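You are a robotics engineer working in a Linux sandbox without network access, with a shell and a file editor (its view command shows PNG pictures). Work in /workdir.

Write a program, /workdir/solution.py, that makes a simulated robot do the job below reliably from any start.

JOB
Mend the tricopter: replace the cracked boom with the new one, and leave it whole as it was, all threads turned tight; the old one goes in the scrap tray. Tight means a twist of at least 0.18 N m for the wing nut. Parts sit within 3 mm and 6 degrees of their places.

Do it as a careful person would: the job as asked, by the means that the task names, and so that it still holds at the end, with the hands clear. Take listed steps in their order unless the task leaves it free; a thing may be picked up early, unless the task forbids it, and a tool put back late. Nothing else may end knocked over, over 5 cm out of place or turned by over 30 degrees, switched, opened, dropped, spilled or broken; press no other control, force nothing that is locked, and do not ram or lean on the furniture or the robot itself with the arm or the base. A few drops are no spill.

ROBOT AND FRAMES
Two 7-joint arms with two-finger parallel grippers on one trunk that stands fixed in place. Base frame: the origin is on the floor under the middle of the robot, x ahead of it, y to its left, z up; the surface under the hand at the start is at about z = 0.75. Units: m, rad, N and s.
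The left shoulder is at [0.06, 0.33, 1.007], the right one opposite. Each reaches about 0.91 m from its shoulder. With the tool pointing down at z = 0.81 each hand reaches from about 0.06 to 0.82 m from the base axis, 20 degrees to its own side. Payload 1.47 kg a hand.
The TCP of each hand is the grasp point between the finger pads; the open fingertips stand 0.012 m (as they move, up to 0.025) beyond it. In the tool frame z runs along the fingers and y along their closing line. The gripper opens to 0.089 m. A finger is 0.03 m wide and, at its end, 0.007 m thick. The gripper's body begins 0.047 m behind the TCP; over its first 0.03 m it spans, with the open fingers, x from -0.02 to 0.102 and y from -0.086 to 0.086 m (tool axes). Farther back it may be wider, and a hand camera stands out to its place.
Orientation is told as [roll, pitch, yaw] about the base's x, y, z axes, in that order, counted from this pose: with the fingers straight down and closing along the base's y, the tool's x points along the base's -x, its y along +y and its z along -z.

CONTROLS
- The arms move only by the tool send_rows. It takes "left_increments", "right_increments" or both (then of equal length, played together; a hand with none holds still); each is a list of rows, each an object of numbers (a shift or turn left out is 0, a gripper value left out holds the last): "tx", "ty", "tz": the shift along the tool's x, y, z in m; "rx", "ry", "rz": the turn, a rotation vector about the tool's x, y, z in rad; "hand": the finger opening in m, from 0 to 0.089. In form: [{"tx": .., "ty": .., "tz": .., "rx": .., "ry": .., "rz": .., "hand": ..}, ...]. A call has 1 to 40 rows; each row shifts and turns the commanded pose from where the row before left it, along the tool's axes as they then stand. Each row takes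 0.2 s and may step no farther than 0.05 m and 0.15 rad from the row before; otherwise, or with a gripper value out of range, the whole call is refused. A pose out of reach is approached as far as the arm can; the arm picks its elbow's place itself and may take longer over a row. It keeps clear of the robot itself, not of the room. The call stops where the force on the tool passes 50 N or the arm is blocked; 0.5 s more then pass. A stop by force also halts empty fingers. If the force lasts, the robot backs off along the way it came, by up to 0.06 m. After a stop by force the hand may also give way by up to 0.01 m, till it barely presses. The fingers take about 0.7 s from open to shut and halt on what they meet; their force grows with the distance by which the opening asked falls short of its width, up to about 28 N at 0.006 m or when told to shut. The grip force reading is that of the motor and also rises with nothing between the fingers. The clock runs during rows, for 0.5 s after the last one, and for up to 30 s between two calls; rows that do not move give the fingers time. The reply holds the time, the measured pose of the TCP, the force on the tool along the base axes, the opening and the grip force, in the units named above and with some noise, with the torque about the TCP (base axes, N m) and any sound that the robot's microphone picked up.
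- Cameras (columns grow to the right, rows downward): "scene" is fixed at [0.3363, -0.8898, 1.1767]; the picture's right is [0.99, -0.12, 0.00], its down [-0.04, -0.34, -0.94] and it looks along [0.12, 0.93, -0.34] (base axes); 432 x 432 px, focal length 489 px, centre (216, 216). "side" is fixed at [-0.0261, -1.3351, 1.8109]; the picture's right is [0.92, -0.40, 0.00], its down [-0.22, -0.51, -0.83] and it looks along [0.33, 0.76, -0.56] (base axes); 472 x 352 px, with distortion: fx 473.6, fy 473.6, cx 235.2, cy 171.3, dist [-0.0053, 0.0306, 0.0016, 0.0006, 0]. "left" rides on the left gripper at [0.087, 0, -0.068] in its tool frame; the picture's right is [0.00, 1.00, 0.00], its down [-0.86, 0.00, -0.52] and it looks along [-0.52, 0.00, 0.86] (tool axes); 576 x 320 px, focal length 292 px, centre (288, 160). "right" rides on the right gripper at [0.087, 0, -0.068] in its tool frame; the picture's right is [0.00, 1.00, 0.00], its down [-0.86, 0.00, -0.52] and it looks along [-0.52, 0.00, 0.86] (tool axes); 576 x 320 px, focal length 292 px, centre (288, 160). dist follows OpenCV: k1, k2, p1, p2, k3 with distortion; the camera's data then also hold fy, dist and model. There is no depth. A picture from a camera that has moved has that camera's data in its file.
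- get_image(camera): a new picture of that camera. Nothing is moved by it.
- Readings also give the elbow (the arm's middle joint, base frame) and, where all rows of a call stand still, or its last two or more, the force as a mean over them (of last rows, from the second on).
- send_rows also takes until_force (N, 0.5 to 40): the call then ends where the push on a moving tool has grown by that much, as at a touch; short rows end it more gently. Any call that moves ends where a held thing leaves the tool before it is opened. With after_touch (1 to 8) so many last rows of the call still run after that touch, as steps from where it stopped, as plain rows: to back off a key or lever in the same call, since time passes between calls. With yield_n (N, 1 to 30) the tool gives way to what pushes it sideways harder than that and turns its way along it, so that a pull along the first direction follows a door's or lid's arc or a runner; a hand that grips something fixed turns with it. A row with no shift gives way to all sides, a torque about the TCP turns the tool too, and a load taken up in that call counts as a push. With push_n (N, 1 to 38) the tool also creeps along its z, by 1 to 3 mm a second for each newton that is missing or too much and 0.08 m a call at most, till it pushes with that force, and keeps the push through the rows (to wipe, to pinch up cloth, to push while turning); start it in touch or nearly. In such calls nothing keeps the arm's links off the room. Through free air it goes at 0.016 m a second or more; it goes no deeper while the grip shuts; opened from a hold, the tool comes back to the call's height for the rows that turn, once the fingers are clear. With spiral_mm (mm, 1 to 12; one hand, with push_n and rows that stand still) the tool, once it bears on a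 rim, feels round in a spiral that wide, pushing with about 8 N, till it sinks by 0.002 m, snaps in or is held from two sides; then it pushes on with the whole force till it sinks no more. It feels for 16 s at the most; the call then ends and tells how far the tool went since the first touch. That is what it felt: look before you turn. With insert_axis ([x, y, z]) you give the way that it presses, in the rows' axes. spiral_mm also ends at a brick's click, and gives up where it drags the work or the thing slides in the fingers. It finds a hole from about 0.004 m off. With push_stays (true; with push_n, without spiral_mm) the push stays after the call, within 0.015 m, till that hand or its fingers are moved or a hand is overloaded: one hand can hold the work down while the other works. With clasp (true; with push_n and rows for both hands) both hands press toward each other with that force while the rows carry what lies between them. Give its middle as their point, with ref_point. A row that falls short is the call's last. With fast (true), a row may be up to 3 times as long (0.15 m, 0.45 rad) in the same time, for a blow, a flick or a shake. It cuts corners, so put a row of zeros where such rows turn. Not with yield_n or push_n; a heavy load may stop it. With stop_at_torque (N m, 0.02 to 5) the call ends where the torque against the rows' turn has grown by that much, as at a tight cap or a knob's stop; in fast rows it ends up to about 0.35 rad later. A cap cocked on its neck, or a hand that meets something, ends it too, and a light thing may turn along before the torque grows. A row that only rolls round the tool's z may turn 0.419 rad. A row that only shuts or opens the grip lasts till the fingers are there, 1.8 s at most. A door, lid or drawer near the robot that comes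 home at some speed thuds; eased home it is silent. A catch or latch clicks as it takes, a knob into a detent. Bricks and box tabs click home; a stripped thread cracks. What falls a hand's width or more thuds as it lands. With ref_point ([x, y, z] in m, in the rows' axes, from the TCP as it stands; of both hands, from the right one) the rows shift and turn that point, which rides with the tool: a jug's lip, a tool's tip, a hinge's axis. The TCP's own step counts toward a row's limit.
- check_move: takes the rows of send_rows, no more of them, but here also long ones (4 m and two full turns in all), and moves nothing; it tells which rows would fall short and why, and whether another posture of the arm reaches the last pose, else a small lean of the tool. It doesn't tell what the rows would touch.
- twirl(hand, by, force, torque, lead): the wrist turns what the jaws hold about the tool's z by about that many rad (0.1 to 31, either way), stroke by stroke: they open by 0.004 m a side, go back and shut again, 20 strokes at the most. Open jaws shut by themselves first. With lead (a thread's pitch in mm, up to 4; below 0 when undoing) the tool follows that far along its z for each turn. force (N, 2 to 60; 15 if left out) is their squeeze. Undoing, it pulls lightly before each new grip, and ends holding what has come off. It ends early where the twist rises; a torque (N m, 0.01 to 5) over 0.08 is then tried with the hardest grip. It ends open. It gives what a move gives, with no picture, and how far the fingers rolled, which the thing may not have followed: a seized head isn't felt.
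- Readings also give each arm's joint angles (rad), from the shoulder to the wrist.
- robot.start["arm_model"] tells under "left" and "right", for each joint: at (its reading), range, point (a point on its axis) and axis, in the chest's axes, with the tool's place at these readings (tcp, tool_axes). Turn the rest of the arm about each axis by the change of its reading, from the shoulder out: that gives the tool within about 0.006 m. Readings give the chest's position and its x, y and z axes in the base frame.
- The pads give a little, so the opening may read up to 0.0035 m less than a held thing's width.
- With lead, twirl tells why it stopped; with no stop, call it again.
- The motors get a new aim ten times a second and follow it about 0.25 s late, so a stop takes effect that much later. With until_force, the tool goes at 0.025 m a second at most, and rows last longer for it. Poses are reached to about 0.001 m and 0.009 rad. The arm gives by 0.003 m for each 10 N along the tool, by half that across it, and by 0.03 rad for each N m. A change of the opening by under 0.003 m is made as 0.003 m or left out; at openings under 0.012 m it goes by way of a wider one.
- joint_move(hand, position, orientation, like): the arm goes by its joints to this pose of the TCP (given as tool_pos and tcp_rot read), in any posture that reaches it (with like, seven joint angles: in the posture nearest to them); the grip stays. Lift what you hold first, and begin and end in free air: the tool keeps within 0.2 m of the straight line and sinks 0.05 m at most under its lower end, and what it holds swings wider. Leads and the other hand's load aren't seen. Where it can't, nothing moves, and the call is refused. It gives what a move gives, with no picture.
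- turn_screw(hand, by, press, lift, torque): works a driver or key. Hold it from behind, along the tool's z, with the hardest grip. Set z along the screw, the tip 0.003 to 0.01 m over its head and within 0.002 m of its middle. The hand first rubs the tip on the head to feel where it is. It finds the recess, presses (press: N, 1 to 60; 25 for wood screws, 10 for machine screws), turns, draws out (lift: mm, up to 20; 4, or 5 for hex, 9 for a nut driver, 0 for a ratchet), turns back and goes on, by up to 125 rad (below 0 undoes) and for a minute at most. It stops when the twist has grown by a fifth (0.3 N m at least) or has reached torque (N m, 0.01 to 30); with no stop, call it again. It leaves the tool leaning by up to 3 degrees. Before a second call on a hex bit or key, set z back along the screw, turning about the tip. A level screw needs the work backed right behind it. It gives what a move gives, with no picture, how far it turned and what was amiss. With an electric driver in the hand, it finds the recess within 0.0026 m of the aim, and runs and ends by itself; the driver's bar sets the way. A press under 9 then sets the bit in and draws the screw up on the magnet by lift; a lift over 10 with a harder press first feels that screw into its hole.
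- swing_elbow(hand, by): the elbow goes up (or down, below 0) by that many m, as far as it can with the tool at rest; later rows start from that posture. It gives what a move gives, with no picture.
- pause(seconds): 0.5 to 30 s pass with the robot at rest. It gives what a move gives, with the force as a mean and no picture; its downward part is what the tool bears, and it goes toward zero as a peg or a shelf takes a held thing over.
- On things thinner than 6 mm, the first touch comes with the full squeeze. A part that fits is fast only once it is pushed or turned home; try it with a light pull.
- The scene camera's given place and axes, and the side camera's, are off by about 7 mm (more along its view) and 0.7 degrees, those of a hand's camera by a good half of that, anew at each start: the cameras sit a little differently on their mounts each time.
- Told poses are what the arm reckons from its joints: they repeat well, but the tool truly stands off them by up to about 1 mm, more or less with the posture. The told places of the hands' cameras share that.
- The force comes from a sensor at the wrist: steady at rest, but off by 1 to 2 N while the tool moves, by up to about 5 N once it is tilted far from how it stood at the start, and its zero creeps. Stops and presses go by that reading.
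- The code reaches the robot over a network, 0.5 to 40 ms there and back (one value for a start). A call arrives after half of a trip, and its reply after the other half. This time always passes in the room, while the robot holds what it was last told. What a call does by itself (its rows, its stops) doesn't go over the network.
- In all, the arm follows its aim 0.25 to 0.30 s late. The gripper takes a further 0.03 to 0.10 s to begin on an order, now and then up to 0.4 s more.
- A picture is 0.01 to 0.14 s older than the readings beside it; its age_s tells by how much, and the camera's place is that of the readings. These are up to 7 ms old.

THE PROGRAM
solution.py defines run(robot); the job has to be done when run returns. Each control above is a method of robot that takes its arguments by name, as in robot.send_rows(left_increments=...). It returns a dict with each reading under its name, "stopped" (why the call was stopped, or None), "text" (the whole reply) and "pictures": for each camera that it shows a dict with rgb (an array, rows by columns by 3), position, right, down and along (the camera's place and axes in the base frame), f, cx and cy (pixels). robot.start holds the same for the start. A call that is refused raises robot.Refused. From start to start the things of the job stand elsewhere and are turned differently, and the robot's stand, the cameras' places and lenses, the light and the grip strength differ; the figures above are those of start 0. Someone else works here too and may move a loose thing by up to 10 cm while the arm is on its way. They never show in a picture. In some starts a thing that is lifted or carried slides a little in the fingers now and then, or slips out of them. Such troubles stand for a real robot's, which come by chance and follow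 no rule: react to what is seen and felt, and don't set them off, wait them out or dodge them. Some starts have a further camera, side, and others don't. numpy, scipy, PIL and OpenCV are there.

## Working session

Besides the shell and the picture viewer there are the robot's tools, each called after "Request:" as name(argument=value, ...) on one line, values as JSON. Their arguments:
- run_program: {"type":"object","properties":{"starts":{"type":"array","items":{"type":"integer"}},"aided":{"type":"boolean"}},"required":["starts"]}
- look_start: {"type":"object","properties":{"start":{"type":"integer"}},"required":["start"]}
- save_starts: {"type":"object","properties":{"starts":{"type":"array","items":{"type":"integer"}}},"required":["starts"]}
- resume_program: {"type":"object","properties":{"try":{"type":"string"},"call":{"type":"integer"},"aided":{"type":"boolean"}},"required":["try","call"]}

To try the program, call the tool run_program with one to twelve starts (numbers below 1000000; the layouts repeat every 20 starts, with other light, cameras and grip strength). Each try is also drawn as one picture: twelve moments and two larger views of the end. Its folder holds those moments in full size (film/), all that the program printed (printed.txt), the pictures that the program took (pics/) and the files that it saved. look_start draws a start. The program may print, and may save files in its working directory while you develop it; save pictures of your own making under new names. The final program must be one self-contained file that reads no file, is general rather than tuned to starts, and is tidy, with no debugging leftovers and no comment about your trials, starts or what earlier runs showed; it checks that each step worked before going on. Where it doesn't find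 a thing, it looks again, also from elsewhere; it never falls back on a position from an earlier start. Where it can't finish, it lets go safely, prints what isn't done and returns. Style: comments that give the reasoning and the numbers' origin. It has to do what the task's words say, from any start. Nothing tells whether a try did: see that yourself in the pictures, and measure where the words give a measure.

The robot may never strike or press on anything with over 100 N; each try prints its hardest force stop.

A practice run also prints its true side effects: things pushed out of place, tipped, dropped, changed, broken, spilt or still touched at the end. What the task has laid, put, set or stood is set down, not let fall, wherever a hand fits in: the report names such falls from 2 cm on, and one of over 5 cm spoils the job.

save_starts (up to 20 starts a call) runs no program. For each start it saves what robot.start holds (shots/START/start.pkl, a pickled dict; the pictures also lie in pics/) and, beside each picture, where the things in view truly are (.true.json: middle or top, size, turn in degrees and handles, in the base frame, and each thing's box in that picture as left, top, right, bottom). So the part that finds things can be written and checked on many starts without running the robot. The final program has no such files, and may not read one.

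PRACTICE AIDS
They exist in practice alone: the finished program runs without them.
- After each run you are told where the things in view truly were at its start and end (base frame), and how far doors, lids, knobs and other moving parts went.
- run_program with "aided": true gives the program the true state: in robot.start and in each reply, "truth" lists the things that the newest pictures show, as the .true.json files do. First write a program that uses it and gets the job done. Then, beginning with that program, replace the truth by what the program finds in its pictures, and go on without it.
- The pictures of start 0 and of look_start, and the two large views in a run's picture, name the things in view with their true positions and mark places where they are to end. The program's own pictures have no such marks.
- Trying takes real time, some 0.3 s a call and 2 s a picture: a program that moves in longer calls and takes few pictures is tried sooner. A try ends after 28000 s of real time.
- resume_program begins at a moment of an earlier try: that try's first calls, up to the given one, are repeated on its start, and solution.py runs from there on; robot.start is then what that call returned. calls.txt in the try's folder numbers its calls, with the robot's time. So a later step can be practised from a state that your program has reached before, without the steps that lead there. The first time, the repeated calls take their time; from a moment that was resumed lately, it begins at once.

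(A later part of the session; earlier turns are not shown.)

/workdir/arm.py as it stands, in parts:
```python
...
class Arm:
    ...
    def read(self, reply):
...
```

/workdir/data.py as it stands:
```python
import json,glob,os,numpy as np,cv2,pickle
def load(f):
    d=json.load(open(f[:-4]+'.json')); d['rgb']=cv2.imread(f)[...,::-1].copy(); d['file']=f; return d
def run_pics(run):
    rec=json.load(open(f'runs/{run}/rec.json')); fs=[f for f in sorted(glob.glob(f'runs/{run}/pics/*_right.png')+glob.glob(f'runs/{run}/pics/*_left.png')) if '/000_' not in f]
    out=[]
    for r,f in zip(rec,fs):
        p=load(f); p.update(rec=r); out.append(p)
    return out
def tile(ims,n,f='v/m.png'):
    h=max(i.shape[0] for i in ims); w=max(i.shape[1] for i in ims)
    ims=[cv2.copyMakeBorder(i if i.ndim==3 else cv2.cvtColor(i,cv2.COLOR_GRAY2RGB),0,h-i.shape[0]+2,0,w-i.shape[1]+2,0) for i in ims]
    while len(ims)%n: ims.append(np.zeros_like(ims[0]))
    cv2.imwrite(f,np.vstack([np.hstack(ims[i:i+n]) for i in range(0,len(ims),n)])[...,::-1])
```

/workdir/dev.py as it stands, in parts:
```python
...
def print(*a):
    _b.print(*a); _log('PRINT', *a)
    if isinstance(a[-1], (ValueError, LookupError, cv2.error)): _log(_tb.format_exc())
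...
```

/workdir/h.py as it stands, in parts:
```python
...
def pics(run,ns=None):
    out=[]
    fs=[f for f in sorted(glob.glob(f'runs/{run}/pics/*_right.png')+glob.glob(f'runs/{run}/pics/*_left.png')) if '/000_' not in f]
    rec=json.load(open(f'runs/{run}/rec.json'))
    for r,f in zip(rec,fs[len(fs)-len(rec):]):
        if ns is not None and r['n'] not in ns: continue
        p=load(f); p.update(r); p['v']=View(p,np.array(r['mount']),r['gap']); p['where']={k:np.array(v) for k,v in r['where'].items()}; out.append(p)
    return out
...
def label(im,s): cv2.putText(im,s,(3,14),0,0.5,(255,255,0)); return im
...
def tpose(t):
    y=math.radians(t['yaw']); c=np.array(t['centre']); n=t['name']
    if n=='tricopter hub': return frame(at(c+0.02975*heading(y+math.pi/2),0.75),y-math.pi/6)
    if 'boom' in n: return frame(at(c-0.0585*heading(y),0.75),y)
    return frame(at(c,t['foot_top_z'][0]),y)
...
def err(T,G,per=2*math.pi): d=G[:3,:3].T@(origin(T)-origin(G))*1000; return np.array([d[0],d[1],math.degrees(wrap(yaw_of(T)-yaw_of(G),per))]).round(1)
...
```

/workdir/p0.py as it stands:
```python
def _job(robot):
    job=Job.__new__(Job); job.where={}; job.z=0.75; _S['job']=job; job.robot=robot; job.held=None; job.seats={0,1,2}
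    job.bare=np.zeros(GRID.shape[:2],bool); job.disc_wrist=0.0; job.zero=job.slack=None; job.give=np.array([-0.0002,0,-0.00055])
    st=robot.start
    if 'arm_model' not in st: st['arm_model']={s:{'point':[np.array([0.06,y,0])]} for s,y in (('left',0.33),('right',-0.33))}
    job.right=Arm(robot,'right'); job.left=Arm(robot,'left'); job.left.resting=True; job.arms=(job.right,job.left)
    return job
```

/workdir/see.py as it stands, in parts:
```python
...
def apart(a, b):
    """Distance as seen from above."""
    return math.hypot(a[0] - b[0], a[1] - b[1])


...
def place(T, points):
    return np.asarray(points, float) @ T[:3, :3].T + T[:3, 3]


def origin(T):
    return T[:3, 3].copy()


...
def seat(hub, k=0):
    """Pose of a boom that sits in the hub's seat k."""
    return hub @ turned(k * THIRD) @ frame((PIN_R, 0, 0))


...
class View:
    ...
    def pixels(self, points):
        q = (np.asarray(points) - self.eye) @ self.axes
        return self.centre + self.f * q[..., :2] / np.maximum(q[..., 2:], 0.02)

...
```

```bash
cd /workdir && cat arm.py; cat lg.sh mk.py dev.py build.sh
```

```text
# ================================================================ the arms

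class Mishap(Exception):
    """A step went wrong. It can be begun again after a new look."""


ROW_KEYS = ('tx', 'ty', 'tz', 'rx', 'ry', 'rz')

# From the robot's arm model: the two long links; the angles by which the offset elbow bends each of them; and how
# much nearer to the shoulder, and how much higher, the wrist lies than the TCP of a hand that points down.
UPPER_ARM, FOREARM = 0.298, 0.351
UPPER_BEND, FORE_BEND = 0.177, 0.211
WRIST_OUT, WRIST_UP = 0.076, 0.247


def enclosed(a, b, opposite):
    """The angle between the sides a and b of a triangle."""
    return math.acos(np.clip((a * a + b * b - opposite * opposite) / (2 * a * b), -1, 1))


class Arm:
    """One arm with its hand and camera. Its pose is as last measured, its aim as last commanded.

    "Wrist" is the angle of the last joint, which rolls the hand. With the elbow up, it is 0 where the camera looks
    back at the shoulder, and it ends at 3.05 either way.
    """

    def __init__(self, robot, side):
        start = robot.start
        self.robot, self.side = robot, side
        self.sign = 1 if side == 'left' else -1
        self.shoulder = start['chest position'] + start['arm_model'][side]['point'][0] @ np.array(start['chest axes'])
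        self.mount = np.zeros(6)            # the camera's error, once it has been measured
        self.width = None                   # of what the fingers hold
        self.resting = side == 'right'      # out of the other arm's way; the left hand starts over the work
        self.stuck = False
        self.read(start)
        self.aim = self.pose

    def read(self, reply):
        side = self.side
        roll, pitch, yaw = reply[side + '_tcp_rot']
        self.pose = frame(reply[side + '_tool_pos'], yaw, pitch, roll)
        self.force = np.array(reply.get(side + '_mean force', reply[side + '_wrist_force']))
        self.twist = reply[side + '_wrist_torque'][2]
        self.gap = reply[side + '_finger_gap']
        self.joints = reply[side + '_joint angles']
        self.wrist = self.joints[6]

    def look(self):
        """A new view. Brightness varies from picture to picture, so an overexposed one is taken up to three times."""
        views = []
        while not views or (len(views) < 3 and views[-1].washed_out > 0.04):
            views.append(View(self.robot.get_image(camera=self.side)['pictures'][self.side], self.mount, self.gap))
        return min(views, key=lambda view: view.washed_out)

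    # ---------------------------------------------------------------- what the arm can reach

    def bearing(self, p):
        return math.atan2(p[1] - self.shoulder[1], p[0] - self.shoulder[0])

    def wrist_at(self, p, yaw):
        return wrap(self.sign * (yaw - self.bearing(p)) - math.pi)

    def yaw_for(self, p, wrist):
        return self.bearing(p) + self.sign * (wrist + math.pi)

    def nearest_yaw(self, T, period, wrist):
        """Of the yaws that are alike for a part with this period, the one that needs about this wrist angle."""
        wanted = self.yaw_for(origin(T), wrist)
        return wanted + wrap(yaw_of(T) - wanted, period)

    def reach(self, z):
        """How far from the shoulder a hand that points down gets at height z."""
        return WRIST_OUT + math.sqrt((UPPER_ARM + FOREARM) ** 2 - (z + WRIST_UP - self.shoulder[2]) ** 2)

    def in_reach(self, p, spare=0.02):
        """The point p, drawn toward the shoulder as far as need be, but no nearer than the arm folds with ease."""
        out = np.clip(apart(p, self.shoulder), 0.25, self.reach(p[2]) - spare)
        return at(self.shoulder + out * heading(self.bearing(p)), p[2])

    # ---------------------------------------------------------------- rows

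    def row(self, shift=(0, 0, 0), turn=(0, 0, 0)):
        """One row, given in the hand's axes. The aim follows it, rounded as the robot rounds it."""
        shift, turn = np.round(shift, 4), np.round(turn, 4)
        step = frame(shift)
        step[:3, :3] = Rotation.from_rotvec(turn).as_matrix()
        self.aim = self.aim @ step
        return dict(zip(ROW_KEYS, map(float, [*FLIP @ shift, *FLIP @ turn])))

    def line(self, goal, step=0.04, turn=None):
        """Rows straight to the goal, within the limit of 0.15 rad each; turn gives the way round, if not the short."""
        start, first = origin(self.aim), angles(self.aim)
        shift, change = origin(goal) - start, wrap(angles(goal) - first)
        change[2] = change[2] if turn is None else turn
        n = max(1, math.ceil(max(np.linalg.norm(shift) / step, np.linalg.norm(change) / 0.14)))
        rows = []
        for t in np.arange(1, n + 1) / n:
            ahead = relative(self.aim, frame(start + t * shift, *(first + t * change)[::-1]))
            rows.append(self.row(origin(ahead), Rotation.from_matrix(ahead[:3, :3]).as_rotvec()))
        return rows

    def toward(self, p, step=0.007):
        """Rows that shift the hand to p without turning it."""
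        return self.line(self.by(p - origin(self.aim)), step)

    def spin(self, angle, step=0.4):
        """Rows that only roll the hand, which may be 0.419 rad each."""
        n = math.ceil(abs(angle) / step)
        return [self.row(turn=(0, 0, angle / n)) for _ in range(n)]

    def by(self, shift):
        return shifted(self.aim, shift)

    def play(self, rows, **how):
        """Send rows, 40 to a call, and tell why they were stopped. Fingers that have closed further are empty."""
        for i in range(0, len(rows), 40):
            reply = self.robot.send_rows(**{self.side + '_increments': rows[i:i + 40]}, **how)
            self.read(reply)
            if reply['stopped']:
                self.aim = self.pose
                break
        if self.width is not None and self.gap < self.width - 0.003:
            self.width = None
            raise Mishap('the part slipped out of the fingers')
        return reply['stopped']

    # ---------------------------------------------------------------- moves

    def winding(self, goal):
        """The turn to the goal's yaw that leaves the wrist farthest from its ends.

        Where even that comes near an end, the arm may make up for it with its elbow, so the robot is asked.
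        """
        short = wrap(yaw_of(goal) - yaw_of(self.aim))
        swing = self.bearing(origin(goal)) - self.bearing(origin(self.aim))

        def end(turn):
            return abs(self.wrist + self.sign * (turn - swing))
        turns = [short + k * 2 * math.pi for k in (0, -1, 1)]
        if min(map(end, turns)) > 2.6:
            aim = self.aim
            for turn in sorted((t for t in turns if end(t) < 3.7), key=lambda t: end(t) + 0.1 * abs(t)):
                rows, self.aim = self.line(goal, 0.05, turn), aim
                if len(rows) <= 40 and \
                        'every row is in reach' in self.robot.check_move(**{self.side + '_increments': rows})['text']:
                    return turn
        return min(turns, key=end)

    def twisted(self):
        """Has the arm drifted a quarter turn from the plain posture, in which its turning joints are near 0?"""
        return self.stuck or abs(self.joints[0]) > 1.7 or abs(self.joints[2]) > 1.5 or abs(self.joints[4]) > 1.5

    def lift_elbow(self):
        self.read(self.robot.swing_elbow(hand=self.side, by=0.3))

    def swing(self, goal, lean=0.0):
        """Go by the joints into the plain posture: elbow up, the arm in one upright plane (or leaning by so much).

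        An elbow that hangs to one side would swing still farther out on the way, maybe into a wall; so it rises first.
        """
        self.lift_elbow()
        p, (roll, pitch, yaw) = origin(goal), angles(goal)
        out, up = apart(p, self.shoulder) - WRIST_OUT, p[2] + WRIST_UP - self.shoulder[2]
        span = math.hypot(out, up)
        shoulder = math.atan2(out, up) - enclosed(UPPER_ARM, span, FOREARM) - UPPER_BEND
        elbow = math.pi + UPPER_BEND + FORE_BEND - enclosed(UPPER_ARM, FOREARM, span)
        like = [-self.sign * self.bearing(p) - lean, shoulder, lean, elbow, 0, math.pi - shoulder - elbow,
                self.wrist_at(p, yaw)]
        reply = self.robot.joint_move(hand=self.side, position=p.tolist(), orientation=[roll, pitch, yaw], like=like)
        self.read(reply)
        self.aim, self.stuck = self.pose, False
        if reply['stopped']:
            raise Mishap('the arm was stopped: ' + reply['stopped'])

    def go(self, goal, step=0.04, gap=None, exact=False, **how):
        """Go straight to the goal and check that the hand is there; if exact, take out the last millimetre too.

        The elbow sinks on long moves, where it costs reach and might meet the room, so it is raised after them.
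        """
        for _ in range(3):
            far = apart(origin(goal), origin(self.aim)) > 0.08 or turn_between(goal, self.aim) > 0.6
            rows = self.line(goal, step, self.winding(goal))
            if gap is not None:
                rows[0]['hand'] = gap
            stop = self.play(rows, **how)
            if stop:
                raise Mishap('the hand was stopped: ' + stop)
            miss, skew = np.linalg.norm(origin(goal) - origin(self.pose)), turn_between(goal, self.pose)
            if miss > 0.004 or skew > 0.04:             # four times what the robot promises
                self.lift_elbow()
                self.aim = self.pose
                continue
            if far:
                self.lift_elbow()
            if exact and (np.linalg.norm(origin(goal) - origin(self.pose)) > 0.0007 or skew > 0.008):
                self.aim = self.pose
                self.play(self.line(goal))
            return
        self.stuck = True
        raise Mishap('the %s hand cannot reach there' % self.side)

    def rise(self, z, step=0.02):
        """Go up to z. Higher up the arm reaches less far, so a stretched arm also draws in."""
        if z > self.aim[2, 3] + 0.001:
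            self.go(self.by(self.in_reach(at(origin(self.aim), z), 0.003) - origin(self.aim)), step)

    def lower(self, z, force=3.0, slow=0.012):
        """Go down to z, the last stretch by 1 mm a row; True if it ended at a touch. 3 N is just over the noise."""
        rows = self.line(raised(self.aim, z + slow), 0.005) if self.aim[2, 3] > z + slow + 0.001 else []
        rows += self.line(raised(self.aim, z), 0.001)
        return self.play(rows, until_force=force) is not None

    def rest(self):
        """The force on the hand, as a mean over rows that stand still."""
        self.play([{}] * 4)
        return self.force

    # ---------------------------------------------------------------- fingers

    def shut(self, width):
        """Squeeze a thing of this width. The full force takes 6 mm less than that, and the pads give 3.5 mm more."""
        self.play([{'hand': max(0.0, width - 0.011)}])

    def confirm(self, width):
        if abs(self.gap - width) > 0.003:
            raise Mishap('the fingers closed on %.0f mm instead of %.0f' % (1000 * self.gap, 1000 * width))
        self.width = self.gap

    def grip(self, width):
        self.shut(width)
        self.confirm(width)

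    def close_in(self):
        """Close in the smallest steps, which lets a part in an odd pose settle between the pads; True if caught."""
        self.play([{'hand': float(gap)} for gap in np.arange(self.gap - 0.0035, 0.013, -0.0035)] + [{'hand': 0.0}])
        return self.gap > 0.002

    def release(self, gap):
        self.width = None
        self.play([{'hand': gap}])
#!/bin/bash
# lg.sh run [from] [to] : compact log
awk -v a=${2:-0} -v b=${3:-9999} '$1>=a && $1<=b' runs/$1/log.txt | grep -v ' pic ' | sed 's/take_nut_off>//; s/take_disc_off>//; s/scrap_old_boom>//g; s/fit_new_boom>//; s/put_disc_back>//; s/screw_nut_on>//; s/survey>//; s/, /,/g; s/array//; s/np.float64//; s/  */ /g' | cut -c1-${W:-150}
"""mk.py RUN CALL 'code' : solution that resumes with the job state recorded at that call"""
import sys,json,subprocess,base64,zlib
exec(open('h.py').read())
run_,n=sys.argv[1],int(sys.argv[2])
P=[p for p in pics(run_) if p['n']<=n]; r=P[-1]; bare=np.zeros(GRID.shape[:2],bool)
for p in P: bare|=p['v'].plan(morph(p['v'].table,cv2.MORPH_OPEN,3),r['z'])>0.9
m=[p['mount'] for p in P if p['side']=='right'][-1]
body='\n'.join('    '+l for l in sys.argv[3].split('\n'))
open('p2.py','w').write(f'''
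def run(robot):
  import base64,zlib
  robot=_Robot(robot); job=_job(robot); arm=job.right; arm.resting=False; _S['n']=0
  job.where={{k:np.array(v) for k,v in { {k:v.tolist() for k,v in r['where'].items()}!r}.items()}}; job.z={r['z']}; arm.mount=np.array({m!r})
  job.bare=np.frombuffer(zlib.decompress(base64.b64decode({base64.b64encode(zlib.compress(bare.tobytes()))!r})),bool).reshape(GRID.shape[:2]).copy()
  job.disc_yaw=0.0; job.strokes=13
  try:
{body}
  except Exception:
    _log(_tb.format_exc()); raise
''')
subprocess.run(['./build.sh','dev.py','p0.py','p2.py'])


# ======== development only
import json as _json, traceback as _tb, builtins as _b
np.set_printoptions(suppress=True, linewidth=200, precision=4)
_S = dict(n=0, t=0.0, truth=[], rec=[])
def _log(*a):
    with open('log.txt', 'a') as f: _b.print(f"{_S['n']:3d} {_S['t']:5.0f}", *a, file=f)
def print(*a):
    _b.print(*a); _log('PRINT', *a)
    if isinstance(a[-1], (ValueError, LookupError, cv2.error)): _log(_tb.format_exc())
_NAMES = set(dir(Job))
def _who(): return '>'.join(f.name for f in _tb.extract_stack() if not f.name.startswith('_') and f.name in _NAMES and f.name not in ('persist', 'travel', 'look'))
class _Robot:
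    def __init__(s, r): s.r = r; s.start = r.start; s.Refused = r.Refused
    def __getattr__(s, k):
        def _f(**kw):
            _S['n'] += 1
            o = getattr(s.r, k)(**kw); _S['t'] = o.get('time', _S['t'])
            side = 'left' if 'left_increments' in kw or kw.get('hand') == 'left' or kw.get('camera') == 'left' else 'right'
            if k == 'get_image':
                _S['truth'] = o.get('truth', []); a = getattr(_S['job'], side)
                for t in _S['truth']:
                    if t['name'] in ('tricopter hub', 'scrap tray', 'cracked boom', 'clamp disc', 'wing nut', 'leaflet'):
                        c = _S.setdefault('c', {}).get(t['name']); _S['c'][t['name']] = t['centre']
                        if c is not None and t['name'] in ('tricopter hub', 'scrap tray', 'leaflet') and apart(c, t['centre']) > 0.008: _log('MOVED', t['name'], c, t['centre'])
                _S['rec'].append(dict(n=_S['n'], tag=_who(), side=side, pose=a.pose.tolist(), gap=a.gap, mount=list(a.mount), z=_S['job'].z, truth=_S['truth'], where={k: v.tolist() for k, v in _S['job'].where.items()}))
                _json.dump(_S['rec'], open('rec.json', 'w')); _log('pic', _who())
            elif k == 'check_move': _log('check', o['text'][:150])
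            elif k == 'joint_move': _log(side[0], 'joint', _who(), o[side + '_tool_pos'], 'E', o[side + '_elbow'], np.round(o[side + '_joint angles'], 2), o['stopped'] or '')
            elif k == 'send_rows':
                h = [l for l in o['text'].split('\n') if 'heard' in l]
                _log(side[0], _who(), len(kw[side + '_increments']), 'p', o[side + '_tool_pos'], 'y', o[side + '_tcp_rot'][2], 'q7', o[side + '_joint angles'][6], 'F', o.get(side + '_mean force', o[side + '_wrist_force']), 'T', o[side + '_wrist_torque'][2], 'g', o[side + '_finger_gap'], *(['Ey', o['left_elbow'][1]] if side == 'left' else []), *(['Q', np.round(o[side + '_joint angles'][:6], 1)] if 'stand_up' in _who() or abs(o[side + '_joint angles'][0]) > 1.7 else []), ('STOP ' + o['stopped'][:40]) if o['stopped'] else '', *h)
            return o
        return _f
def _true(name, T):
    n = {'hub': 'tricopter hub', 'tray': 'scrap tray', 'old boom': 'cracked boom', 'new boom': 'boom'}.get(name, name); out = []
    for t in _S['truth']:
        if t['name'] == n:
            y = math.radians(t['yaw']); c = np.array(t['centre'])
            if name == 'hub': c = c + 0.02975 * heading(y + math.pi / 2); y -= math.pi / 6
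            if 'boom' in name: c = c - 0.0585 * heading(y)
            out.append((apart(c, origin(T)) if T is not None else 0, c, y, t['tilt'], t['foot_top_z']))
    if not out: return ''
    _, c, y, tilt, z = min(out, key=lambda o: o[0])
    if T is None: return f'truth {c} tilt {tilt} z {z}'
    per = {'clamp disc': math.pi / 3, 'wing nut': math.pi, 'tray': math.pi}.get(name, 2 * math.pi)
    return f"err {((origin(T) - c)[:2] * 1000).round(1)} {math.degrees(wrap(yaw_of(T) - y, per)):.1f} tilt {tilt} z {z}"
def _wrap(cls, k, f):
    g = getattr(cls, k)
    def _w(*a, **kw):
        o = g(*a, **kw); f(o, *a); return o
    setattr(cls, k, _w)
_wrap(Job, '__init__', lambda o, j, r: _S.update(job=j))
_wrap(Job, 'spy', lambda T, j, v, n: _log('  spy', n, None if T is None else (origin(T), round(math.degrees(yaw_of(T)), 1), round(T[2, 2], 2)), _true(n, T)))
_wrap(Job, 'over_hub', lambda o, j, f: _log('  hub', origin(j.where['hub']), round(math.degrees(yaw_of(j.where['hub'])), 1), _true('hub', j.where['hub'])))
_wrap(Job, 'feel_table', lambda o, j: _log('  table', j.z))
_wrap(Job, 'calibrate', lambda o, j, a: _log('  mount', a.mount))
_wrap(Job, 'rivet_miss', lambda m, j: _log('  rivet miss', None if m is None else (m * 1000).round(1).tolist()))
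_wrap(Job, 'rescue', lambda o, j, a, n, v: _log('  rescue', n, o))
_wrap(Job, 'nut_on_stud', lambda o, j, w: _log('  nut rise', o[1]))

_wrap(Job, 'fetch', lambda o, j, a, n: _log('  inside', n, origin(o) * 1000, yaw_of(o)))
_run = run
def run(robot):
    try: _run(_Robot(robot))
    except Exception:
        _log(_tb.format_exc()); raise
_wrap(Job, 'boom_skews', lambda o, j: _log('  skews', {k: round(math.degrees(v), 1) for k, v in o.items()}))
#!/bin/bash
cd /workdir; cat see.py arm.py job.py > solution.py
for f in "$@"; do cat $f >> solution.py; done
python3 -m py_compile solution.py && python3 -m pyflakes solution.py 2>/dev/null; wc -l solution.py
```

```bash
cd /workdir && W=200 ./lg.sh 055_start88 160 240
```

```text
160 254 r fetch>reach_for 2 p [0.5456,-0.424,0.8273] y 0.082 q7 2.864 F [-0.3,-0.3,0.6] T 0.01 g 0.0359 
161 255 r fetch>reach_for 1 p [0.5477,-0.4238,0.8271] y 0.084 q7 2.866 F [-0.7,0.2,0.6] T 0.0 g 0.0359 
162 258 r fetch>reach_for 11 p [0.5476,-0.4237,0.7789] y 0.092 q7 2.854 F [-0.5,0.0,1.0] T 0.0 g 0.0359 
163 258 spy new boom (([ 0.4963,-0.4277, 0.7496]),4.6,(1.0)) err [-0.4 0.4] -0.4 tilt 0 z [0.749,0.798]
164 259 r fetch 1 p [0.5476,-0.4237,0.779] y 0.092 q7 2.854 F [-0.47,-0.07,0.91] T 0.0 g 0.012 
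164 259 inside new boom [-51.3741 0. -29.4614] -1.0581813203458523e-16
165 259 check every row is in reach
166 261 r lift 8 p [0.5476,-0.4239,0.8356] y 0.092 q7 2.854 F [-0.5,0.1,-0.1] T 0.0 g 0.012 
167 268 r over_hub 33 p [0.5808,-0.1351,0.8353] y -1.62 q7 -0.85 F [-0.2,-0.2,-0.1] T 0.0 g 0.012 
169 269 hub [ 0.5841 -0.0737 0.7496] -92.9 err [-0.1 0.3] -0.9 tilt 0 z [0.75,0.788]
170 270 r fit_new_boom 1 p [0.5799,-0.1457,0.8357] y -1.622 q7 -1.058 F [-0.8,0.0,0.5] T 0.0 g 0.012 
171 272 r fit_new_boom 6 p [0.5803,-0.1454,0.7999] y -1.62 q7 -1.037 F [-0.3,0.1,0.2] T 0.0 g 0.012 
172 276 r fit_new_boom 22 p [0.5803,-0.1456,0.7833] y -1.618 q7 -1.037 F [-0.7,-0.2,0.1] T 0.0 g 0.012 STOP stopped in row 17 (right hand): the forc
173 277 r fit_new_boom 1 p [0.5801,-0.1461,0.7836] y -1.618 q7 -1.033 F [-0.57,0.04,0.44] T 0.0 g 0.0359 
174 279 r rivet_miss>over_hub 5 p [0.5801,-0.145,0.8554] y -1.618 q7 -1.068 F [-0.3,-0.4,0.4] T 0.0 g 0.0359 
175 281 r rivet_miss>over_hub 7 p [0.5838,-0.0734,0.8546] y -0.716 q7 -1.77 F [-0.7,-0.4,0.6] T 0.01 g 0.0359 
177 282 hub [ 0.584 -0.0731 0.7496] -92.3 err [-0.2 1. ] -0.3 tilt 0 z [0.75,0.788]
178 285 r rivet_miss>over_hub 13 p [0.584,-0.0729,0.8543] y -2.508 q7 -0.178 F [-0.5,0.1,0.5] T 0.0 g 0.0359 
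180 286 hub [ 0.5844 -0.0736 0.7496] -92.1 err [0.2 0.4] -0.1 tilt 0 z [0.75,0.788]
180 286 rivet miss [-0.2,-0.3,3.6]
181 288 r fit_new_boom 7 p [0.5798,-0.1448,0.8552] y -1.616 q7 -1.15 F [-0.5,0.7,0.5] T -0.01 g 0.0359 
183 292 r fit_new_boom 8 p [0.5802,-0.1462,0.7841] y -1.618 q7 -1.15 F [-0.5,0.3,0.7] T 0.0 g 0.0359 
184 293 r fit_new_boom 1 p [0.5801,-0.1457,0.7825] y -1.62 q7 -1.152 F [-0.6,-0.3,0.5] T 0.0 g 0.0359 
185 294 r fit_new_boom 1 p [0.5802,-0.1457,0.7825] y -1.62 q7 -1.152 F [-0.34,-0.04,0.65] T 0.0 g 0.012 
186 295 r fit_new_boom 3 p [0.581,-0.1453,0.7879] y -1.62 q7 -1.154 F [-0.5,0.0,-0.1] T -0.01 g 0.012 
187 296 r fit_new_boom 1 p [0.5807,-0.1452,0.7881] y -1.62 q7 -1.154 F [-0.3,-0.1,0.1] T 0.0 g 0.012 
188 299 r fit_new_boom 15 p [0.581,-0.1452,0.7828] y -1.62 q7 -1.152 F [-0.7,-0.5,0.7] T 0.0 g 0.012 STOP stopped in row 10 (right hand): the forc
189 300 r fit_new_boom 1 p [0.581,-0.1452,0.7828] y -1.62 q7 -1.152 F [-0.6,-0.06,0.74] T 0.0 g 0.0359 
190 301 r rivet_miss>over_hub 5 p [0.5809,-0.1453,0.8548] y -1.62 q7 -1.159 F [-0.3,0.0,0.1] T 0.0 g 0.0359 
191 303 r rivet_miss>over_hub 7 p [0.5842,-0.0735,0.8548] y -0.703 q7 -1.887 F [0.1,-0.3,0.5] T -0.01 g 0.0359 
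193 304 hub [ 0.5844 -0.0727 0.7496] -91.8 err [ 0.4 -0.1] -0.8 tilt 0 z [0.75,0.788]
194 307 r rivet_miss>over_hub 13 p [0.5842,-0.0722,0.8551] y -2.499 q7 -0.197 F [-0.1,-0.1,0.7] T 0.0 g 0.0359 
196 308 hub [ 0.5846 -0.073 0.7496] -91.7 err [ 0.6 -0.5] -0.7 tilt 0 z [0.75,0.788]
196 308 rivet miss [0.2,-0.2,4.2]
197 310 r fit_new_boom 7 p [0.5809,-0.1453,0.8548] y -1.618 q7 -1.173 F [-0.2,-0.2,1.2] T -0.01 g 0.0359 
199 315 r fit_new_boom 8 p [0.5807,-0.1453,0.7824] y -1.62 q7 -1.162 F [-0.2,-0.4,0.6] T 0.0 g 0.0359 
200 316 r fit_new_boom 1 p [0.5808,-0.1453,0.7825] y -1.618 q7 -1.162 F [-0.17,-0.29,0.71] T 0.0 g 0.012 
201 317 r fit_new_boom 3 p [0.5803,-0.145,0.7879] y -1.62 q7 -1.164 F [-0.5,-0.5,-0.3] T -0.01 g 0.012 
202 318 r fit_new_boom 1 p [0.5804,-0.145,0.7878] y -1.62 q7 -1.164 F [-0.4,-0.5,-0.3] T 0.0 g 0.012 
203 320 r fit_new_boom 14 p [0.5813,-0.1447,0.7822] y -1.62 q7 -1.161 F [-0.4,-0.1,0.6] T 0.0 g 0.012 STOP stopped in row 10 (right hand): the forc
204 321 r fit_new_boom 1 p [0.5813,-0.1447,0.7822] y -1.62 q7 -1.161 F [-0.44,-0.02,0.68] T 0.0 g 0.0359 
205 323 r rivet_miss>over_hub 5 p [0.5806,-0.145,0.8546] y -1.62 q7 -1.164 F [-0.4,-0.3,0.5] T 0.0 g 0.0359 
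206 325 r rivet_miss>over_hub 7 p [0.5832,-0.0731,0.855] y -0.695 q7 -1.894 F [-0.5,-0.4,0.4] T 0.0 g 0.0359 
208 326 hub [ 0.584 -0.0726 0.7496] -91.8 err [-0. -0.] -0.8 tilt 0 z [0.75,0.788]
209 329 r rivet_miss>over_hub 13 p [0.583,-0.0725,0.8546] y -2.501 q7 -0.199 F [-0.3,-0.3,0.8] T 0.0 g 0.0359 
211 330 hub [ 0.5843 -0.0728 0.7496] -91.5 err [ 0.3 -0.2] -0.5 tilt 0 z [0.75,0.788]
211 330 rivet miss [0.4,-0.3,4.3]
212 332 r fit_new_boom 7 p [0.5799,-0.1448,0.855] y -1.618 q7 -1.169 F [-0.3,0.1,1.0] T 0.0 g 0.0359 
214 336 r fit_new_boom 8 p [0.5798,-0.145,0.7822] y -1.621 q7 -1.157 F [-0.4,0.1,0.4] T -0.01 g 0.0359 
215 337 r fit_new_boom 1 p [0.5819,-0.1446,0.7824] y -1.621 q7 -1.157 F [-0.3,-0.5,0.7] T -0.01 g 0.0359 
216 338 r fit_new_boom 1 p [0.5819,-0.1446,0.7821] y -1.612 q7 -1.166 F [-0.29,-0.17,0.86] T -0.01 g 0.012 
217 339 r fit_new_boom 3 p [0.5817,-0.1447,0.7873] y -1.612 q7 -1.166 F [0.1,-0.2,-0.2] T 0.0 g 0.012 
218 340 r fit_new_boom 1 p [0.5817,-0.1447,0.7872] y -1.612 q7 -1.166 F [0.0,-0.1,-0.1] T -0.01 g 0.012 
219 341 r fit_new_boom 1 p [0.581,-0.1441,0.7868] y -1.621 q7 -1.166 F [-0.3,-0.2,0.1] T -0.01 g 0.012 
220 343 r fit_new_boom 14 p [0.5813,-0.1441,0.7824] y -1.621 q7 -1.164 F [-0.2,-0.3,1.2] T 0.01 g 0.012 STOP stopped in row 10 (right hand): the forc
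221 344 r fit_new_boom 1 p [0.5813,-0.1441,0.7823] y -1.621 q7 -1.164 F [-0.32,-0.26,0.88] T -0.01 g 0.0359 
222 346 r rivet_miss>over_hub 5 p [0.5804,-0.1438,0.8551] y -1.621 q7 -1.166 F [-0.4,-0.2,0.4] T -0.01 g 0.0359 
223 348 r rivet_miss>over_hub 7 p [0.5841,-0.0724,0.8544] y -0.702 q7 -1.888 F [-0.4,-0.2,0.9] T 0.0 g 0.0359 
225 348 hub [ 0.5845 -0.0723 0.7496] -91.5 err [-0.5 0.3] -0.5 tilt 0 z [0.75,0.788]
226 352 r rivet_miss>over_hub 13 p [0.584,-0.072,0.8548] y -2.503 q7 -0.199 F [-0.4,-0.1,0.9] T 0.0 g 0.0359 
228 353 hub [ 0.5851 -0.0725 0.7496] -91.4 err [0.1 0. ] -0.4 tilt 0 z [0.75,0.788]
228 353 rivet miss [-0.0,-0.1,4.2]
229 355 r fit_new_boom 7 p [0.5807,-0.1433,0.8549] y -1.627 q7 -1.162 F [-0.3,-0.1,0.4] T 0.01 g 0.0359 
231 359 r fit_new_boom 8 p [0.5806,-0.1442,0.7827] y -1.628 q7 -1.155 F [0.1,0.1,1.1] T -0.01 g 0.0359 
232 360 r fit_new_boom 1 p [0.5812,-0.1437,0.7825] y -1.62 q7 -1.162 F [-0.5,-0.3,0.8] T 0.0 g 0.0359 
233 361 r fit_new_boom 1 p [0.5812,-0.1437,0.7825] y -1.62 q7 -1.161 F [-0.56,-0.33,0.96] T 0.0 g 0.012 
234 362 r fit_new_boom 3 p [0.5811,-0.144,0.7875] y -1.62 q7 -1.164 F [-0.6,-0.2,0.2] T -0.01 g 0.012 
235 363 r fit_new_boom 1 p [0.581,-0.1439,0.7873] y -1.62 q7 -1.164 F [-0.5,-0.3,0.0] T -0.01 g 0.012 
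235 363 PRINT Trying again: the new boom is not in its seat
237 365 r recover>put_aside>lift 6 p [0.5816,-0.1443,0.8345] y -1.62 q7 -1.168 F [-0.8,-0.1,0.1] T -0.01 g 0.012 
238 368 r recover>put_aside>park 10 p [0.5502,-0.3751,0.8341] y -1.62 q7 -1.625 F [-0.4,0.3,0.0] T 0.0 g 0.012 
240 374 r recover>put_aside>park>set_down 28 p [0.5514,-0.3745,0.7814] y -1.62 q7 -1.639 F [-0.4,0.3,1.3] T 0.0 g 0.012 STOP stopped in row 23 (right hand): the forc
```

```bash
cd /workdir && W=200 ./lg.sh 055_start184 150 215; cat h.py
```

```text
150 236 r fetch 1 p [0.6753,-0.4178,0.7782] y 1.957 q7 1.028 F [0.2,-0.19,-0.06] T -0.02 g 0.0119 
150 236 inside new boom [-51.1364 0. -28.8637] 1.3877787807814457e-17
151 238 r lift 8 p [0.675,-0.4179,0.8344] y 1.957 q7 1.028 F [0.2,0.0,-1.1] T -0.02 g 0.0119 
152 241 r over_hub>turn_in_the_open 11 p [0.5298,-0.2042,0.834] y 2.358 q7 1.079 F [0.2,-0.6,-0.9] T -0.02 g 0.0119 
154 243 r over_hub>turn_in_the_open 6 p [0.5301,-0.2042,0.8336] y -3.103 q7 0.284 F [0.0,0.2,-0.5] T -0.01 g 0.0119 
156 245 r over_hub 2 p [0.5033,-0.1652,0.8338] y -3.009 q7 0.29 F [0.2,-0.3,-0.8] T -0.01 g 0.0119 
157 245 hub [ 0.5623 -0.159 0.7495] -172.2 err [-1. 0.4] -0.2 tilt 0 z [0.75,0.788]
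158 246 r fit_new_boom 1 p [0.4912,-0.1686,0.8332] y -3.011 q7 0.283 F [0.2,-0.1,-0.9] T -0.02 g 0.0119 
159 248 r fit_new_boom 6 p [0.4911,-0.1688,0.7982] y -3.011 q7 0.311 F [0.1,-0.1,-0.7] T -0.01 g 0.0119 
160 248 r fit_new_boom 1 p [0.4912,-0.1687,0.799] y -3.002 q7 0.288 F [0.0,0.0,-0.5] T -0.02 g 0.0119 
161 252 r fit_new_boom 22 p [0.4921,-0.1681,0.7858] y -3.002 q7 0.298 F [0.0,-0.2,-0.7] T -0.01 g 0.0119 STOP stopped in row 15 (right hand): the forc
162 253 r fit_new_boom 1 p [0.4909,-0.1682,0.7858] y -3.002 q7 0.311 F [0.14,-0.07,-0.28] T -0.01 g 0.0359 
163 254 r rivet_miss>over_hub 5 p [0.4908,-0.1679,0.8544] y -3.002 q7 0.26 F [0.0,0.0,-0.3] T -0.01 g 0.0359 
164 256 r rivet_miss>over_hub 7 p [0.5607,-0.1585,0.8553] y -2.101 q7 -0.604 F [0.1,0.2,0.1] T -0.01 g 0.0359 
166 257 hub [ 0.5627 -0.1586 0.7495] -172.0 err [-0.7 0.8] 0.0 tilt 0 z [0.75,0.788]
167 260 r rivet_miss>over_hub 13 p [0.5614,-0.1588,0.8552] y 2.379 q7 1.121 F [0.1,0.0,0.0] T -0.01 g 0.0359 
169 261 hub [ 0.5628 -0.1588 0.7495] -172.0 err [-0.5 0.6] 0.0 tilt 0 z [0.75,0.788]
169 261 rivet miss [1.5,-0.1,5.5]
170 263 r fit_new_boom 7 p [0.4901,-0.1681,0.8542] y -3.0 q7 0.246 F [0.0,-0.3,-0.1] T -0.02 g 0.0359 
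172 267 r fit_new_boom 7 p [0.4904,-0.1681,0.785] y -3.004 q7 0.283 F [0.2,-0.1,-0.1] T -0.01 g 0.0359 
173 268 r fit_new_boom 1 p [0.4923,-0.1681,0.7867] y -3.004 q7 0.267 F [0.1,-0.2,-0.2] T -0.01 g 0.0359 
174 269 r fit_new_boom 1 p [0.4924,-0.1681,0.7868] y -3.004 q7 0.267 F [0.26,-0.18,-0.17] T -0.01 g 0.0119 
175 270 r fit_new_boom 3 p [0.4922,-0.1682,0.7914] y -3.004 q7 0.265 F [0.1,-0.2,-0.9] T -0.01 g 0.0119 
176 271 r fit_new_boom 1 p [0.4905,-0.1683,0.7918] y -3.004 q7 0.265 F [0.3,-0.1,-1.0] T -0.01 g 0.0119 
177 272 r fit_new_boom 1 p [0.4916,-0.1676,0.7903] y -2.995 q7 0.26 F [0.3,-0.2,-0.7] T -0.01 g 0.0119 
178 274 r fit_new_boom 18 p [0.4913,-0.1681,0.7865] y -2.995 q7 0.26 F [0.0,-0.3,0.9] T 0.0 g 0.0119 STOP stopped in row 8 (right hand): the force
179 275 r fit_new_boom 1 p [0.4914,-0.1681,0.7865] y -2.995 q7 0.26 F [0.2,-0.15,0.09] T -0.01 g 0.0359 
180 276 r rivet_miss>over_hub 5 p [0.4914,-0.1681,0.8541] y -2.995 q7 0.229 F [0.1,-0.2,-0.3] T -0.01 g 0.0359 
181 278 r rivet_miss>over_hub 7 p [0.563,-0.159,0.854] y -2.108 q7 -0.63 F [-0.2,-0.1,0.2] T -0.02 g 0.0359 
183 279 hub [ 0.5631 -0.1583 0.7495] -172.1 err [-0.3 0.1] -0.1 tilt 0 z [0.75,0.788]
184 282 r rivet_miss>over_hub 13 p [0.5634,-0.1588,0.8544] y 2.377 q7 1.091 F [0.3,-0.1,-0.2] T -0.01 g 0.0359 
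186 283 hub [ 0.5629 -0.1585 0.7495] -172.2 err [-0.5 -0. ] -0.2 tilt 0 z [0.75,0.788]
186 283 rivet miss [0.3,0.3,4.8]
187 285 r fit_new_boom 7 p [0.4914,-0.1684,0.8548] y -2.999 q7 0.223 F [0.0,0.0,-0.2] T -0.01 g 0.0359 
189 289 r fit_new_boom 7 p [0.491,-0.1679,0.7861] y -3.0 q7 0.248 F [0.0,-0.2,-0.1] T -0.01 g 0.0359 
190 290 r fit_new_boom 1 p [0.491,-0.168,0.786] y -3.001 q7 0.246 F [0.02,-0.28,-0.02] T 0.0 g 0.0119 
191 292 r fit_new_boom 3 p [0.4918,-0.1673,0.7912] y -3.001 q7 0.246 F [0.2,-0.3,-0.9] T -0.01 g 0.0119 
192 292 r fit_new_boom 1 p [0.4912,-0.1685,0.7909] y -3.001 q7 0.246 F [0.2,-0.2,-1.0] T -0.01 g 0.0119 
193 295 r fit_new_boom 19 p [0.4912,-0.1682,0.786] y -3.001 q7 0.246 F [-0.1,-0.5,0.1] T 0.01 g 0.0119 STOP stopped in row 10 (right hand): the forc
194 296 r fit_new_boom 1 p [0.4912,-0.1682,0.7859] y -3.001 q7 0.246 F [0.02,-0.35,-0.17] T -0.01 g 0.0359 
195 298 r rivet_miss>over_hub 5 p [0.4909,-0.1689,0.8544] y -3.001 q7 0.225 F [0.1,-0.4,-0.4] T -0.01 g 0.0359 
196 299 r rivet_miss>over_hub 7 p [0.5633,-0.1582,0.8541] y -2.1 q7 -0.651 F [-0.1,-0.2,-0.4] T -0.01 g 0.0359 
198 300 hub [ 0.5634 -0.1585 0.7495] -172.0 err [ 0.1 -0.1] -0.0 tilt 0 z [0.75,0.788]
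199 303 r rivet_miss>over_hub 13 p [0.5633,-0.1585,0.8548] y 2.381 q7 1.07 F [0.2,-0.1,0.0] T -0.02 g 0.0359 
201 304 hub [ 0.5632 -0.1584 0.7495] -171.9 err [-0.1 0.1] 0.1 tilt 0 z [0.75,0.788]
201 304 rivet miss [0.1,0.0,4.4]
202 306 r fit_new_boom 7 p [0.4908,-0.169,0.8545] y -2.997 q7 0.215 F [0.0,-0.3,-0.4] T -0.01 g 0.0359 
204 310 r fit_new_boom 7 p [0.4912,-0.1678,0.7855] y -3.001 q7 0.229 F [0.0,-0.3,-0.2] T -0.01 g 0.0359 
205 312 r fit_new_boom 1 p [0.491,-0.1679,0.7853] y -3.001 q7 0.229 F [0.0,-0.2,-0.26] T -0.01 g 0.0119 
206 313 r fit_new_boom 3 p [0.4911,-0.1681,0.7913] y -3.001 q7 0.229 F [-0.1,-0.2,-1.1] T -0.02 g 0.0119 
207 313 r fit_new_boom 1 p [0.4913,-0.1681,0.7912] y -3.001 q7 0.229 F [0.0,-0.2,-1.0] T -0.02 g 0.0119 
208 316 r fit_new_boom 18 p [0.4911,-0.1681,0.7854] y -3.001 q7 0.229 F [0.0,-0.3,-0.1] T 0.0 g 0.0119 STOP stopped in row 10 (right hand): the forc
209 317 r fit_new_boom 1 p [0.4911,-0.1681,0.7853] y -2.999 q7 0.229 F [-0.01,-0.25,-0.23] T -0.01 g 0.0359 
210 318 r rivet_miss>over_hub 5 p [0.4909,-0.1686,0.8547] y -3.001 q7 0.218 F [0.1,-0.2,-0.5] T -0.02 g 0.0359 
211 320 r rivet_miss>over_hub 7 p [0.5632,-0.1589,0.855] y -2.093 q7 -0.681 F [0.1,-0.2,-0.1] T -0.01 g 0.0359 
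213 321 hub [ 0.5636 -0.1583 0.7495] -172.1 err [-0.7 0.2] -0.1 tilt 0 z [0.75,0.788]
214 324 r rivet_miss>over_hub 13 p [0.5638,-0.1585,0.855] y 2.379 q7 1.056 F [0.0,-0.4,-0.3] T -0.01 g 0.0359 
import json,glob,os,sys,time,pickle,numpy as np,cv2
from data import load,tile
exec(open('see.py').read()+open('arm.py').read()+open('job.py').read())
np.set_printoptions(suppress=True,linewidth=200,precision=4)
def pics(run,ns=None):
    out=[]
    fs=[f for f in sorted(glob.glob(f'runs/{run}/pics/*_right.png')+glob.glob(f'runs/{run}/pics/*_left.png')) if '/000_' not in f]
    rec=json.load(open(f'runs/{run}/rec.json'))
    for r,f in zip(rec,fs[len(fs)-len(rec):]):
        if ns is not None and r['n'] not in ns: continue
        p=load(f); p.update(r); p['v']=View(p,np.array(r['mount']),r['gap']); p['where']={k:np.array(v) for k,v in r['where'].items()}; out.append(p)
    return out
def draw(im,v,T,parts,col=(0,255,255)):
    for c in parts:
        uv,h=v.hull(place(T,c)); cv2.polylines(im,[(uv[h]*16).astype(np.int32)],True,col,1,cv2.LINE_AA,4)
def label(im,s): cv2.putText(im,s,(3,14),0,0.5,(255,255,0)); return im
def classes(v):
    im=np.zeros(v.table.shape+(3,),np.uint8)+np.uint8([0,0,255])
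    for k,c in (('table',(0,110,0)),('dark',(40,40,40)),('pale',(200,200,200)),('wood',(230,200,100)),('orange',(255,120,0)),('red',(255,0,0)),('purple',(150,0,200)),('glare',(255,255,255))): im[getattr(v,k)]=c
    return im
def tpose(t):
    y=math.radians(t['yaw']); c=np.array(t['centre']); n=t['name']
    if n=='tricopter hub': return frame(at(c+0.02975*heading(y+math.pi/2),0.75),y-math.pi/6)
    if 'boom' in n: return frame(at(c-0.0585*heading(y),0.75),y)
    return frame(at(c,t['foot_top_z'][0]),y)
def truths(p,*names): return [t for t in p['truth'] if t['name'] in names]
def err(T,G,per=2*math.pi): d=G[:3,:3].T@(origin(T)-origin(G))*1000; return np.array([d[0],d[1],math.degrees(wrap(yaw_of(T)-yaw_of(G),per))]).round(1)
def startpics():
    for i in range(20):
        S=pickle.load(open(f'shots/{i}/start.pkl','rb'))
        tr=json.load(open(glob.glob(f'shots/{i}/pics/*scene.true.json')[0])); tr=tr if isinstance(tr,list) else tr['things']
        for side in('right','left'):
            p=dict(S['pictures'][side]); p.update(v=View(p,np.zeros(6),0.089),truth=tr,n=i,side=side,tag='start'); yield p
def allpics(pat='02[1-9]_*'):
    for d in sorted(glob.glob('runs/'+pat)):
        if os.path.exists(d+'/rec.json'):
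            for p in pics(d[5:]): p['run']=d[5:]; yield p
```

```bash
cd /workdir && cat > q1.py <<'E'
exec(open('h.py').read())
ims=[]
for run_,ns in (('055_start88',(177,180,193,196)),('055_start184',(183,186,198,201))):
    for p in pics(run_,ns):
        v=p['v']; T=seat(p['where']['hub'])
        uv=v.pixels(place(T,np.array([[0.02,0,0.01]])))[0].astype(int)
        im=p['rgb'].copy()
        x0=int(np.clip(uv[0]-100,0,376)); y0=int(np.clip(uv[1]-70,0,180))
        c=cv2.resize(im[y0:y0+140,x0:x0+200],None,fx=2.5,fy=2.5,interpolation=cv2.INTER_CUBIC)
        ims.append(label(c,f"{run_} {p['n']}"))
        hub=[t for t in p['truth'] if t['name']=='tricopter hub'][0]
        H=tpose(hub)
        for t in p['truth']:
            if t['name']=='boom':
                B=tpose(t)
                if apart(origin(B),origin(seat(H)))<0.01: print(run_,p['n'],err(B,seat(H)),t)
im=np.vstack([np.hstack(ims[i:i+4]) for i in (0,4)])
cv2.imwrite('v/q1.png',im[...,::-1])
E
python3 q1.py; grep -n "^BOOM\|^HUB\|^RIVET\|def seat" -A6 see.py | head -80
```

```text
055_start88 177 [-0.5  0.5 -1. ] {'name': 'boom', 'centre': [0.581, -0.153, 0.776], 'size': [0.135, 0.034, 0.048], 'yaw': -93.0, 'tilt': 2, 'foot_top_z': [0.75, 0.803]}
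055_start88 180 [-0.5  0.5 -1. ] {'name': 'boom', 'centre': [0.581, -0.153, 0.776], 'size': [0.135, 0.034, 0.048], 'yaw': -93.0, 'tilt': 2, 'foot_top_z': [0.75, 0.803]}
055_start88 193 [ 1.   0.4 -2. ] {'name': 'boom', 'centre': [0.581, -0.153, 0.776], 'size': [0.135, 0.034, 0.048], 'yaw': -93.0, 'tilt': 2, 'foot_top_z': [0.75, 0.803]}
055_start88 196 [ 1.   0.4 -2. ] {'name': 'boom', 'centre': [0.581, -0.153, 0.776], 'size': [0.135, 0.034, 0.048], 'yaw': -93.0, 'tilt': 2, 'foot_top_z': [0.75, 0.803]}
055_start184 183 [-0.5 -0.4 -0. ] {'name': 'boom', 'centre': [0.485, -0.169, 0.776], 'size': [0.135, 0.034, 0.048], 'yaw': -172.0, 'tilt': 2, 'foot_top_z': [0.75, 0.803]}
055_start184 186 [-0.5 -0.4 -0. ] {'name': 'boom', 'centre': [0.485, -0.169, 0.776], 'size': [0.135, 0.034, 0.048], 'yaw': -172.0, 'tilt': 2, 'foot_top_z': [0.75, 0.803]}
055_start184 198 [-0.5 -0.4 -0. ] {'name': 'boom', 'centre': [0.485, -0.169, 0.776], 'size': [0.135, 0.034, 0.048], 'yaw': -172.0, 'tilt': 2, 'foot_top_z': [0.75, 0.803]}
055_start184 201 [-0.5 -0.4 -0. ] {'name': 'boom', 'centre': [0.485, -0.169, 0.776], 'size': [0.135, 0.034, 0.048], 'yaw': -172.0, 'tilt': 2, 'foot_top_z': [0.75, 0.803]}
145:HUB = [PLATE, BATTERY, drum(0.004, (0.0, STUD_Z), 8), *GUIDES]
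146-
147-# A boom is a wooden stick, 12 mm square, that stands on its pin (the origin) and on a foot under the motor. The
148-# pin's head shows on top as a rivet. From above, the stick's outer end is hidden by black wiring and the motor.
149-WOOD = box((-0.009, 0.074), (-0.006, 0.006), (0.006, 0.018))
150-TAIL = box((0.074, 0.125), (-0.006, 0.006), (0.006, 0.018))
151-NECK = box((0.074, 0.099), (-0.006, 0.006), (0.006, 0.022))
--
154:BOOM = (WOOD, NECK, MOTOR, FOOT)
155:RIVET = np.array([0.0, 0.0, 0.018])
156-
157-# The clamp disc is orange, with six dark dots on either face.
158-DISC = drum(0.0275, (0.0, 0.012))
159-DOTS = ring(0.0198, 0.012, 6)
160-
161-# The wing nut is bright steel: a round body and two flat wings in its x-z plane, 35 mm from tip to tip.
--
175:def seat(hub, k=0):
176-    """Pose of a boom that sits in the hub's seat k."""
177-    return hub @ turned(k * THIRD) @ frame((PIN_R, 0, 0))
178-
179-
180-def stick(first, last):
181-    """Points along the top of a boom's stick."""
```

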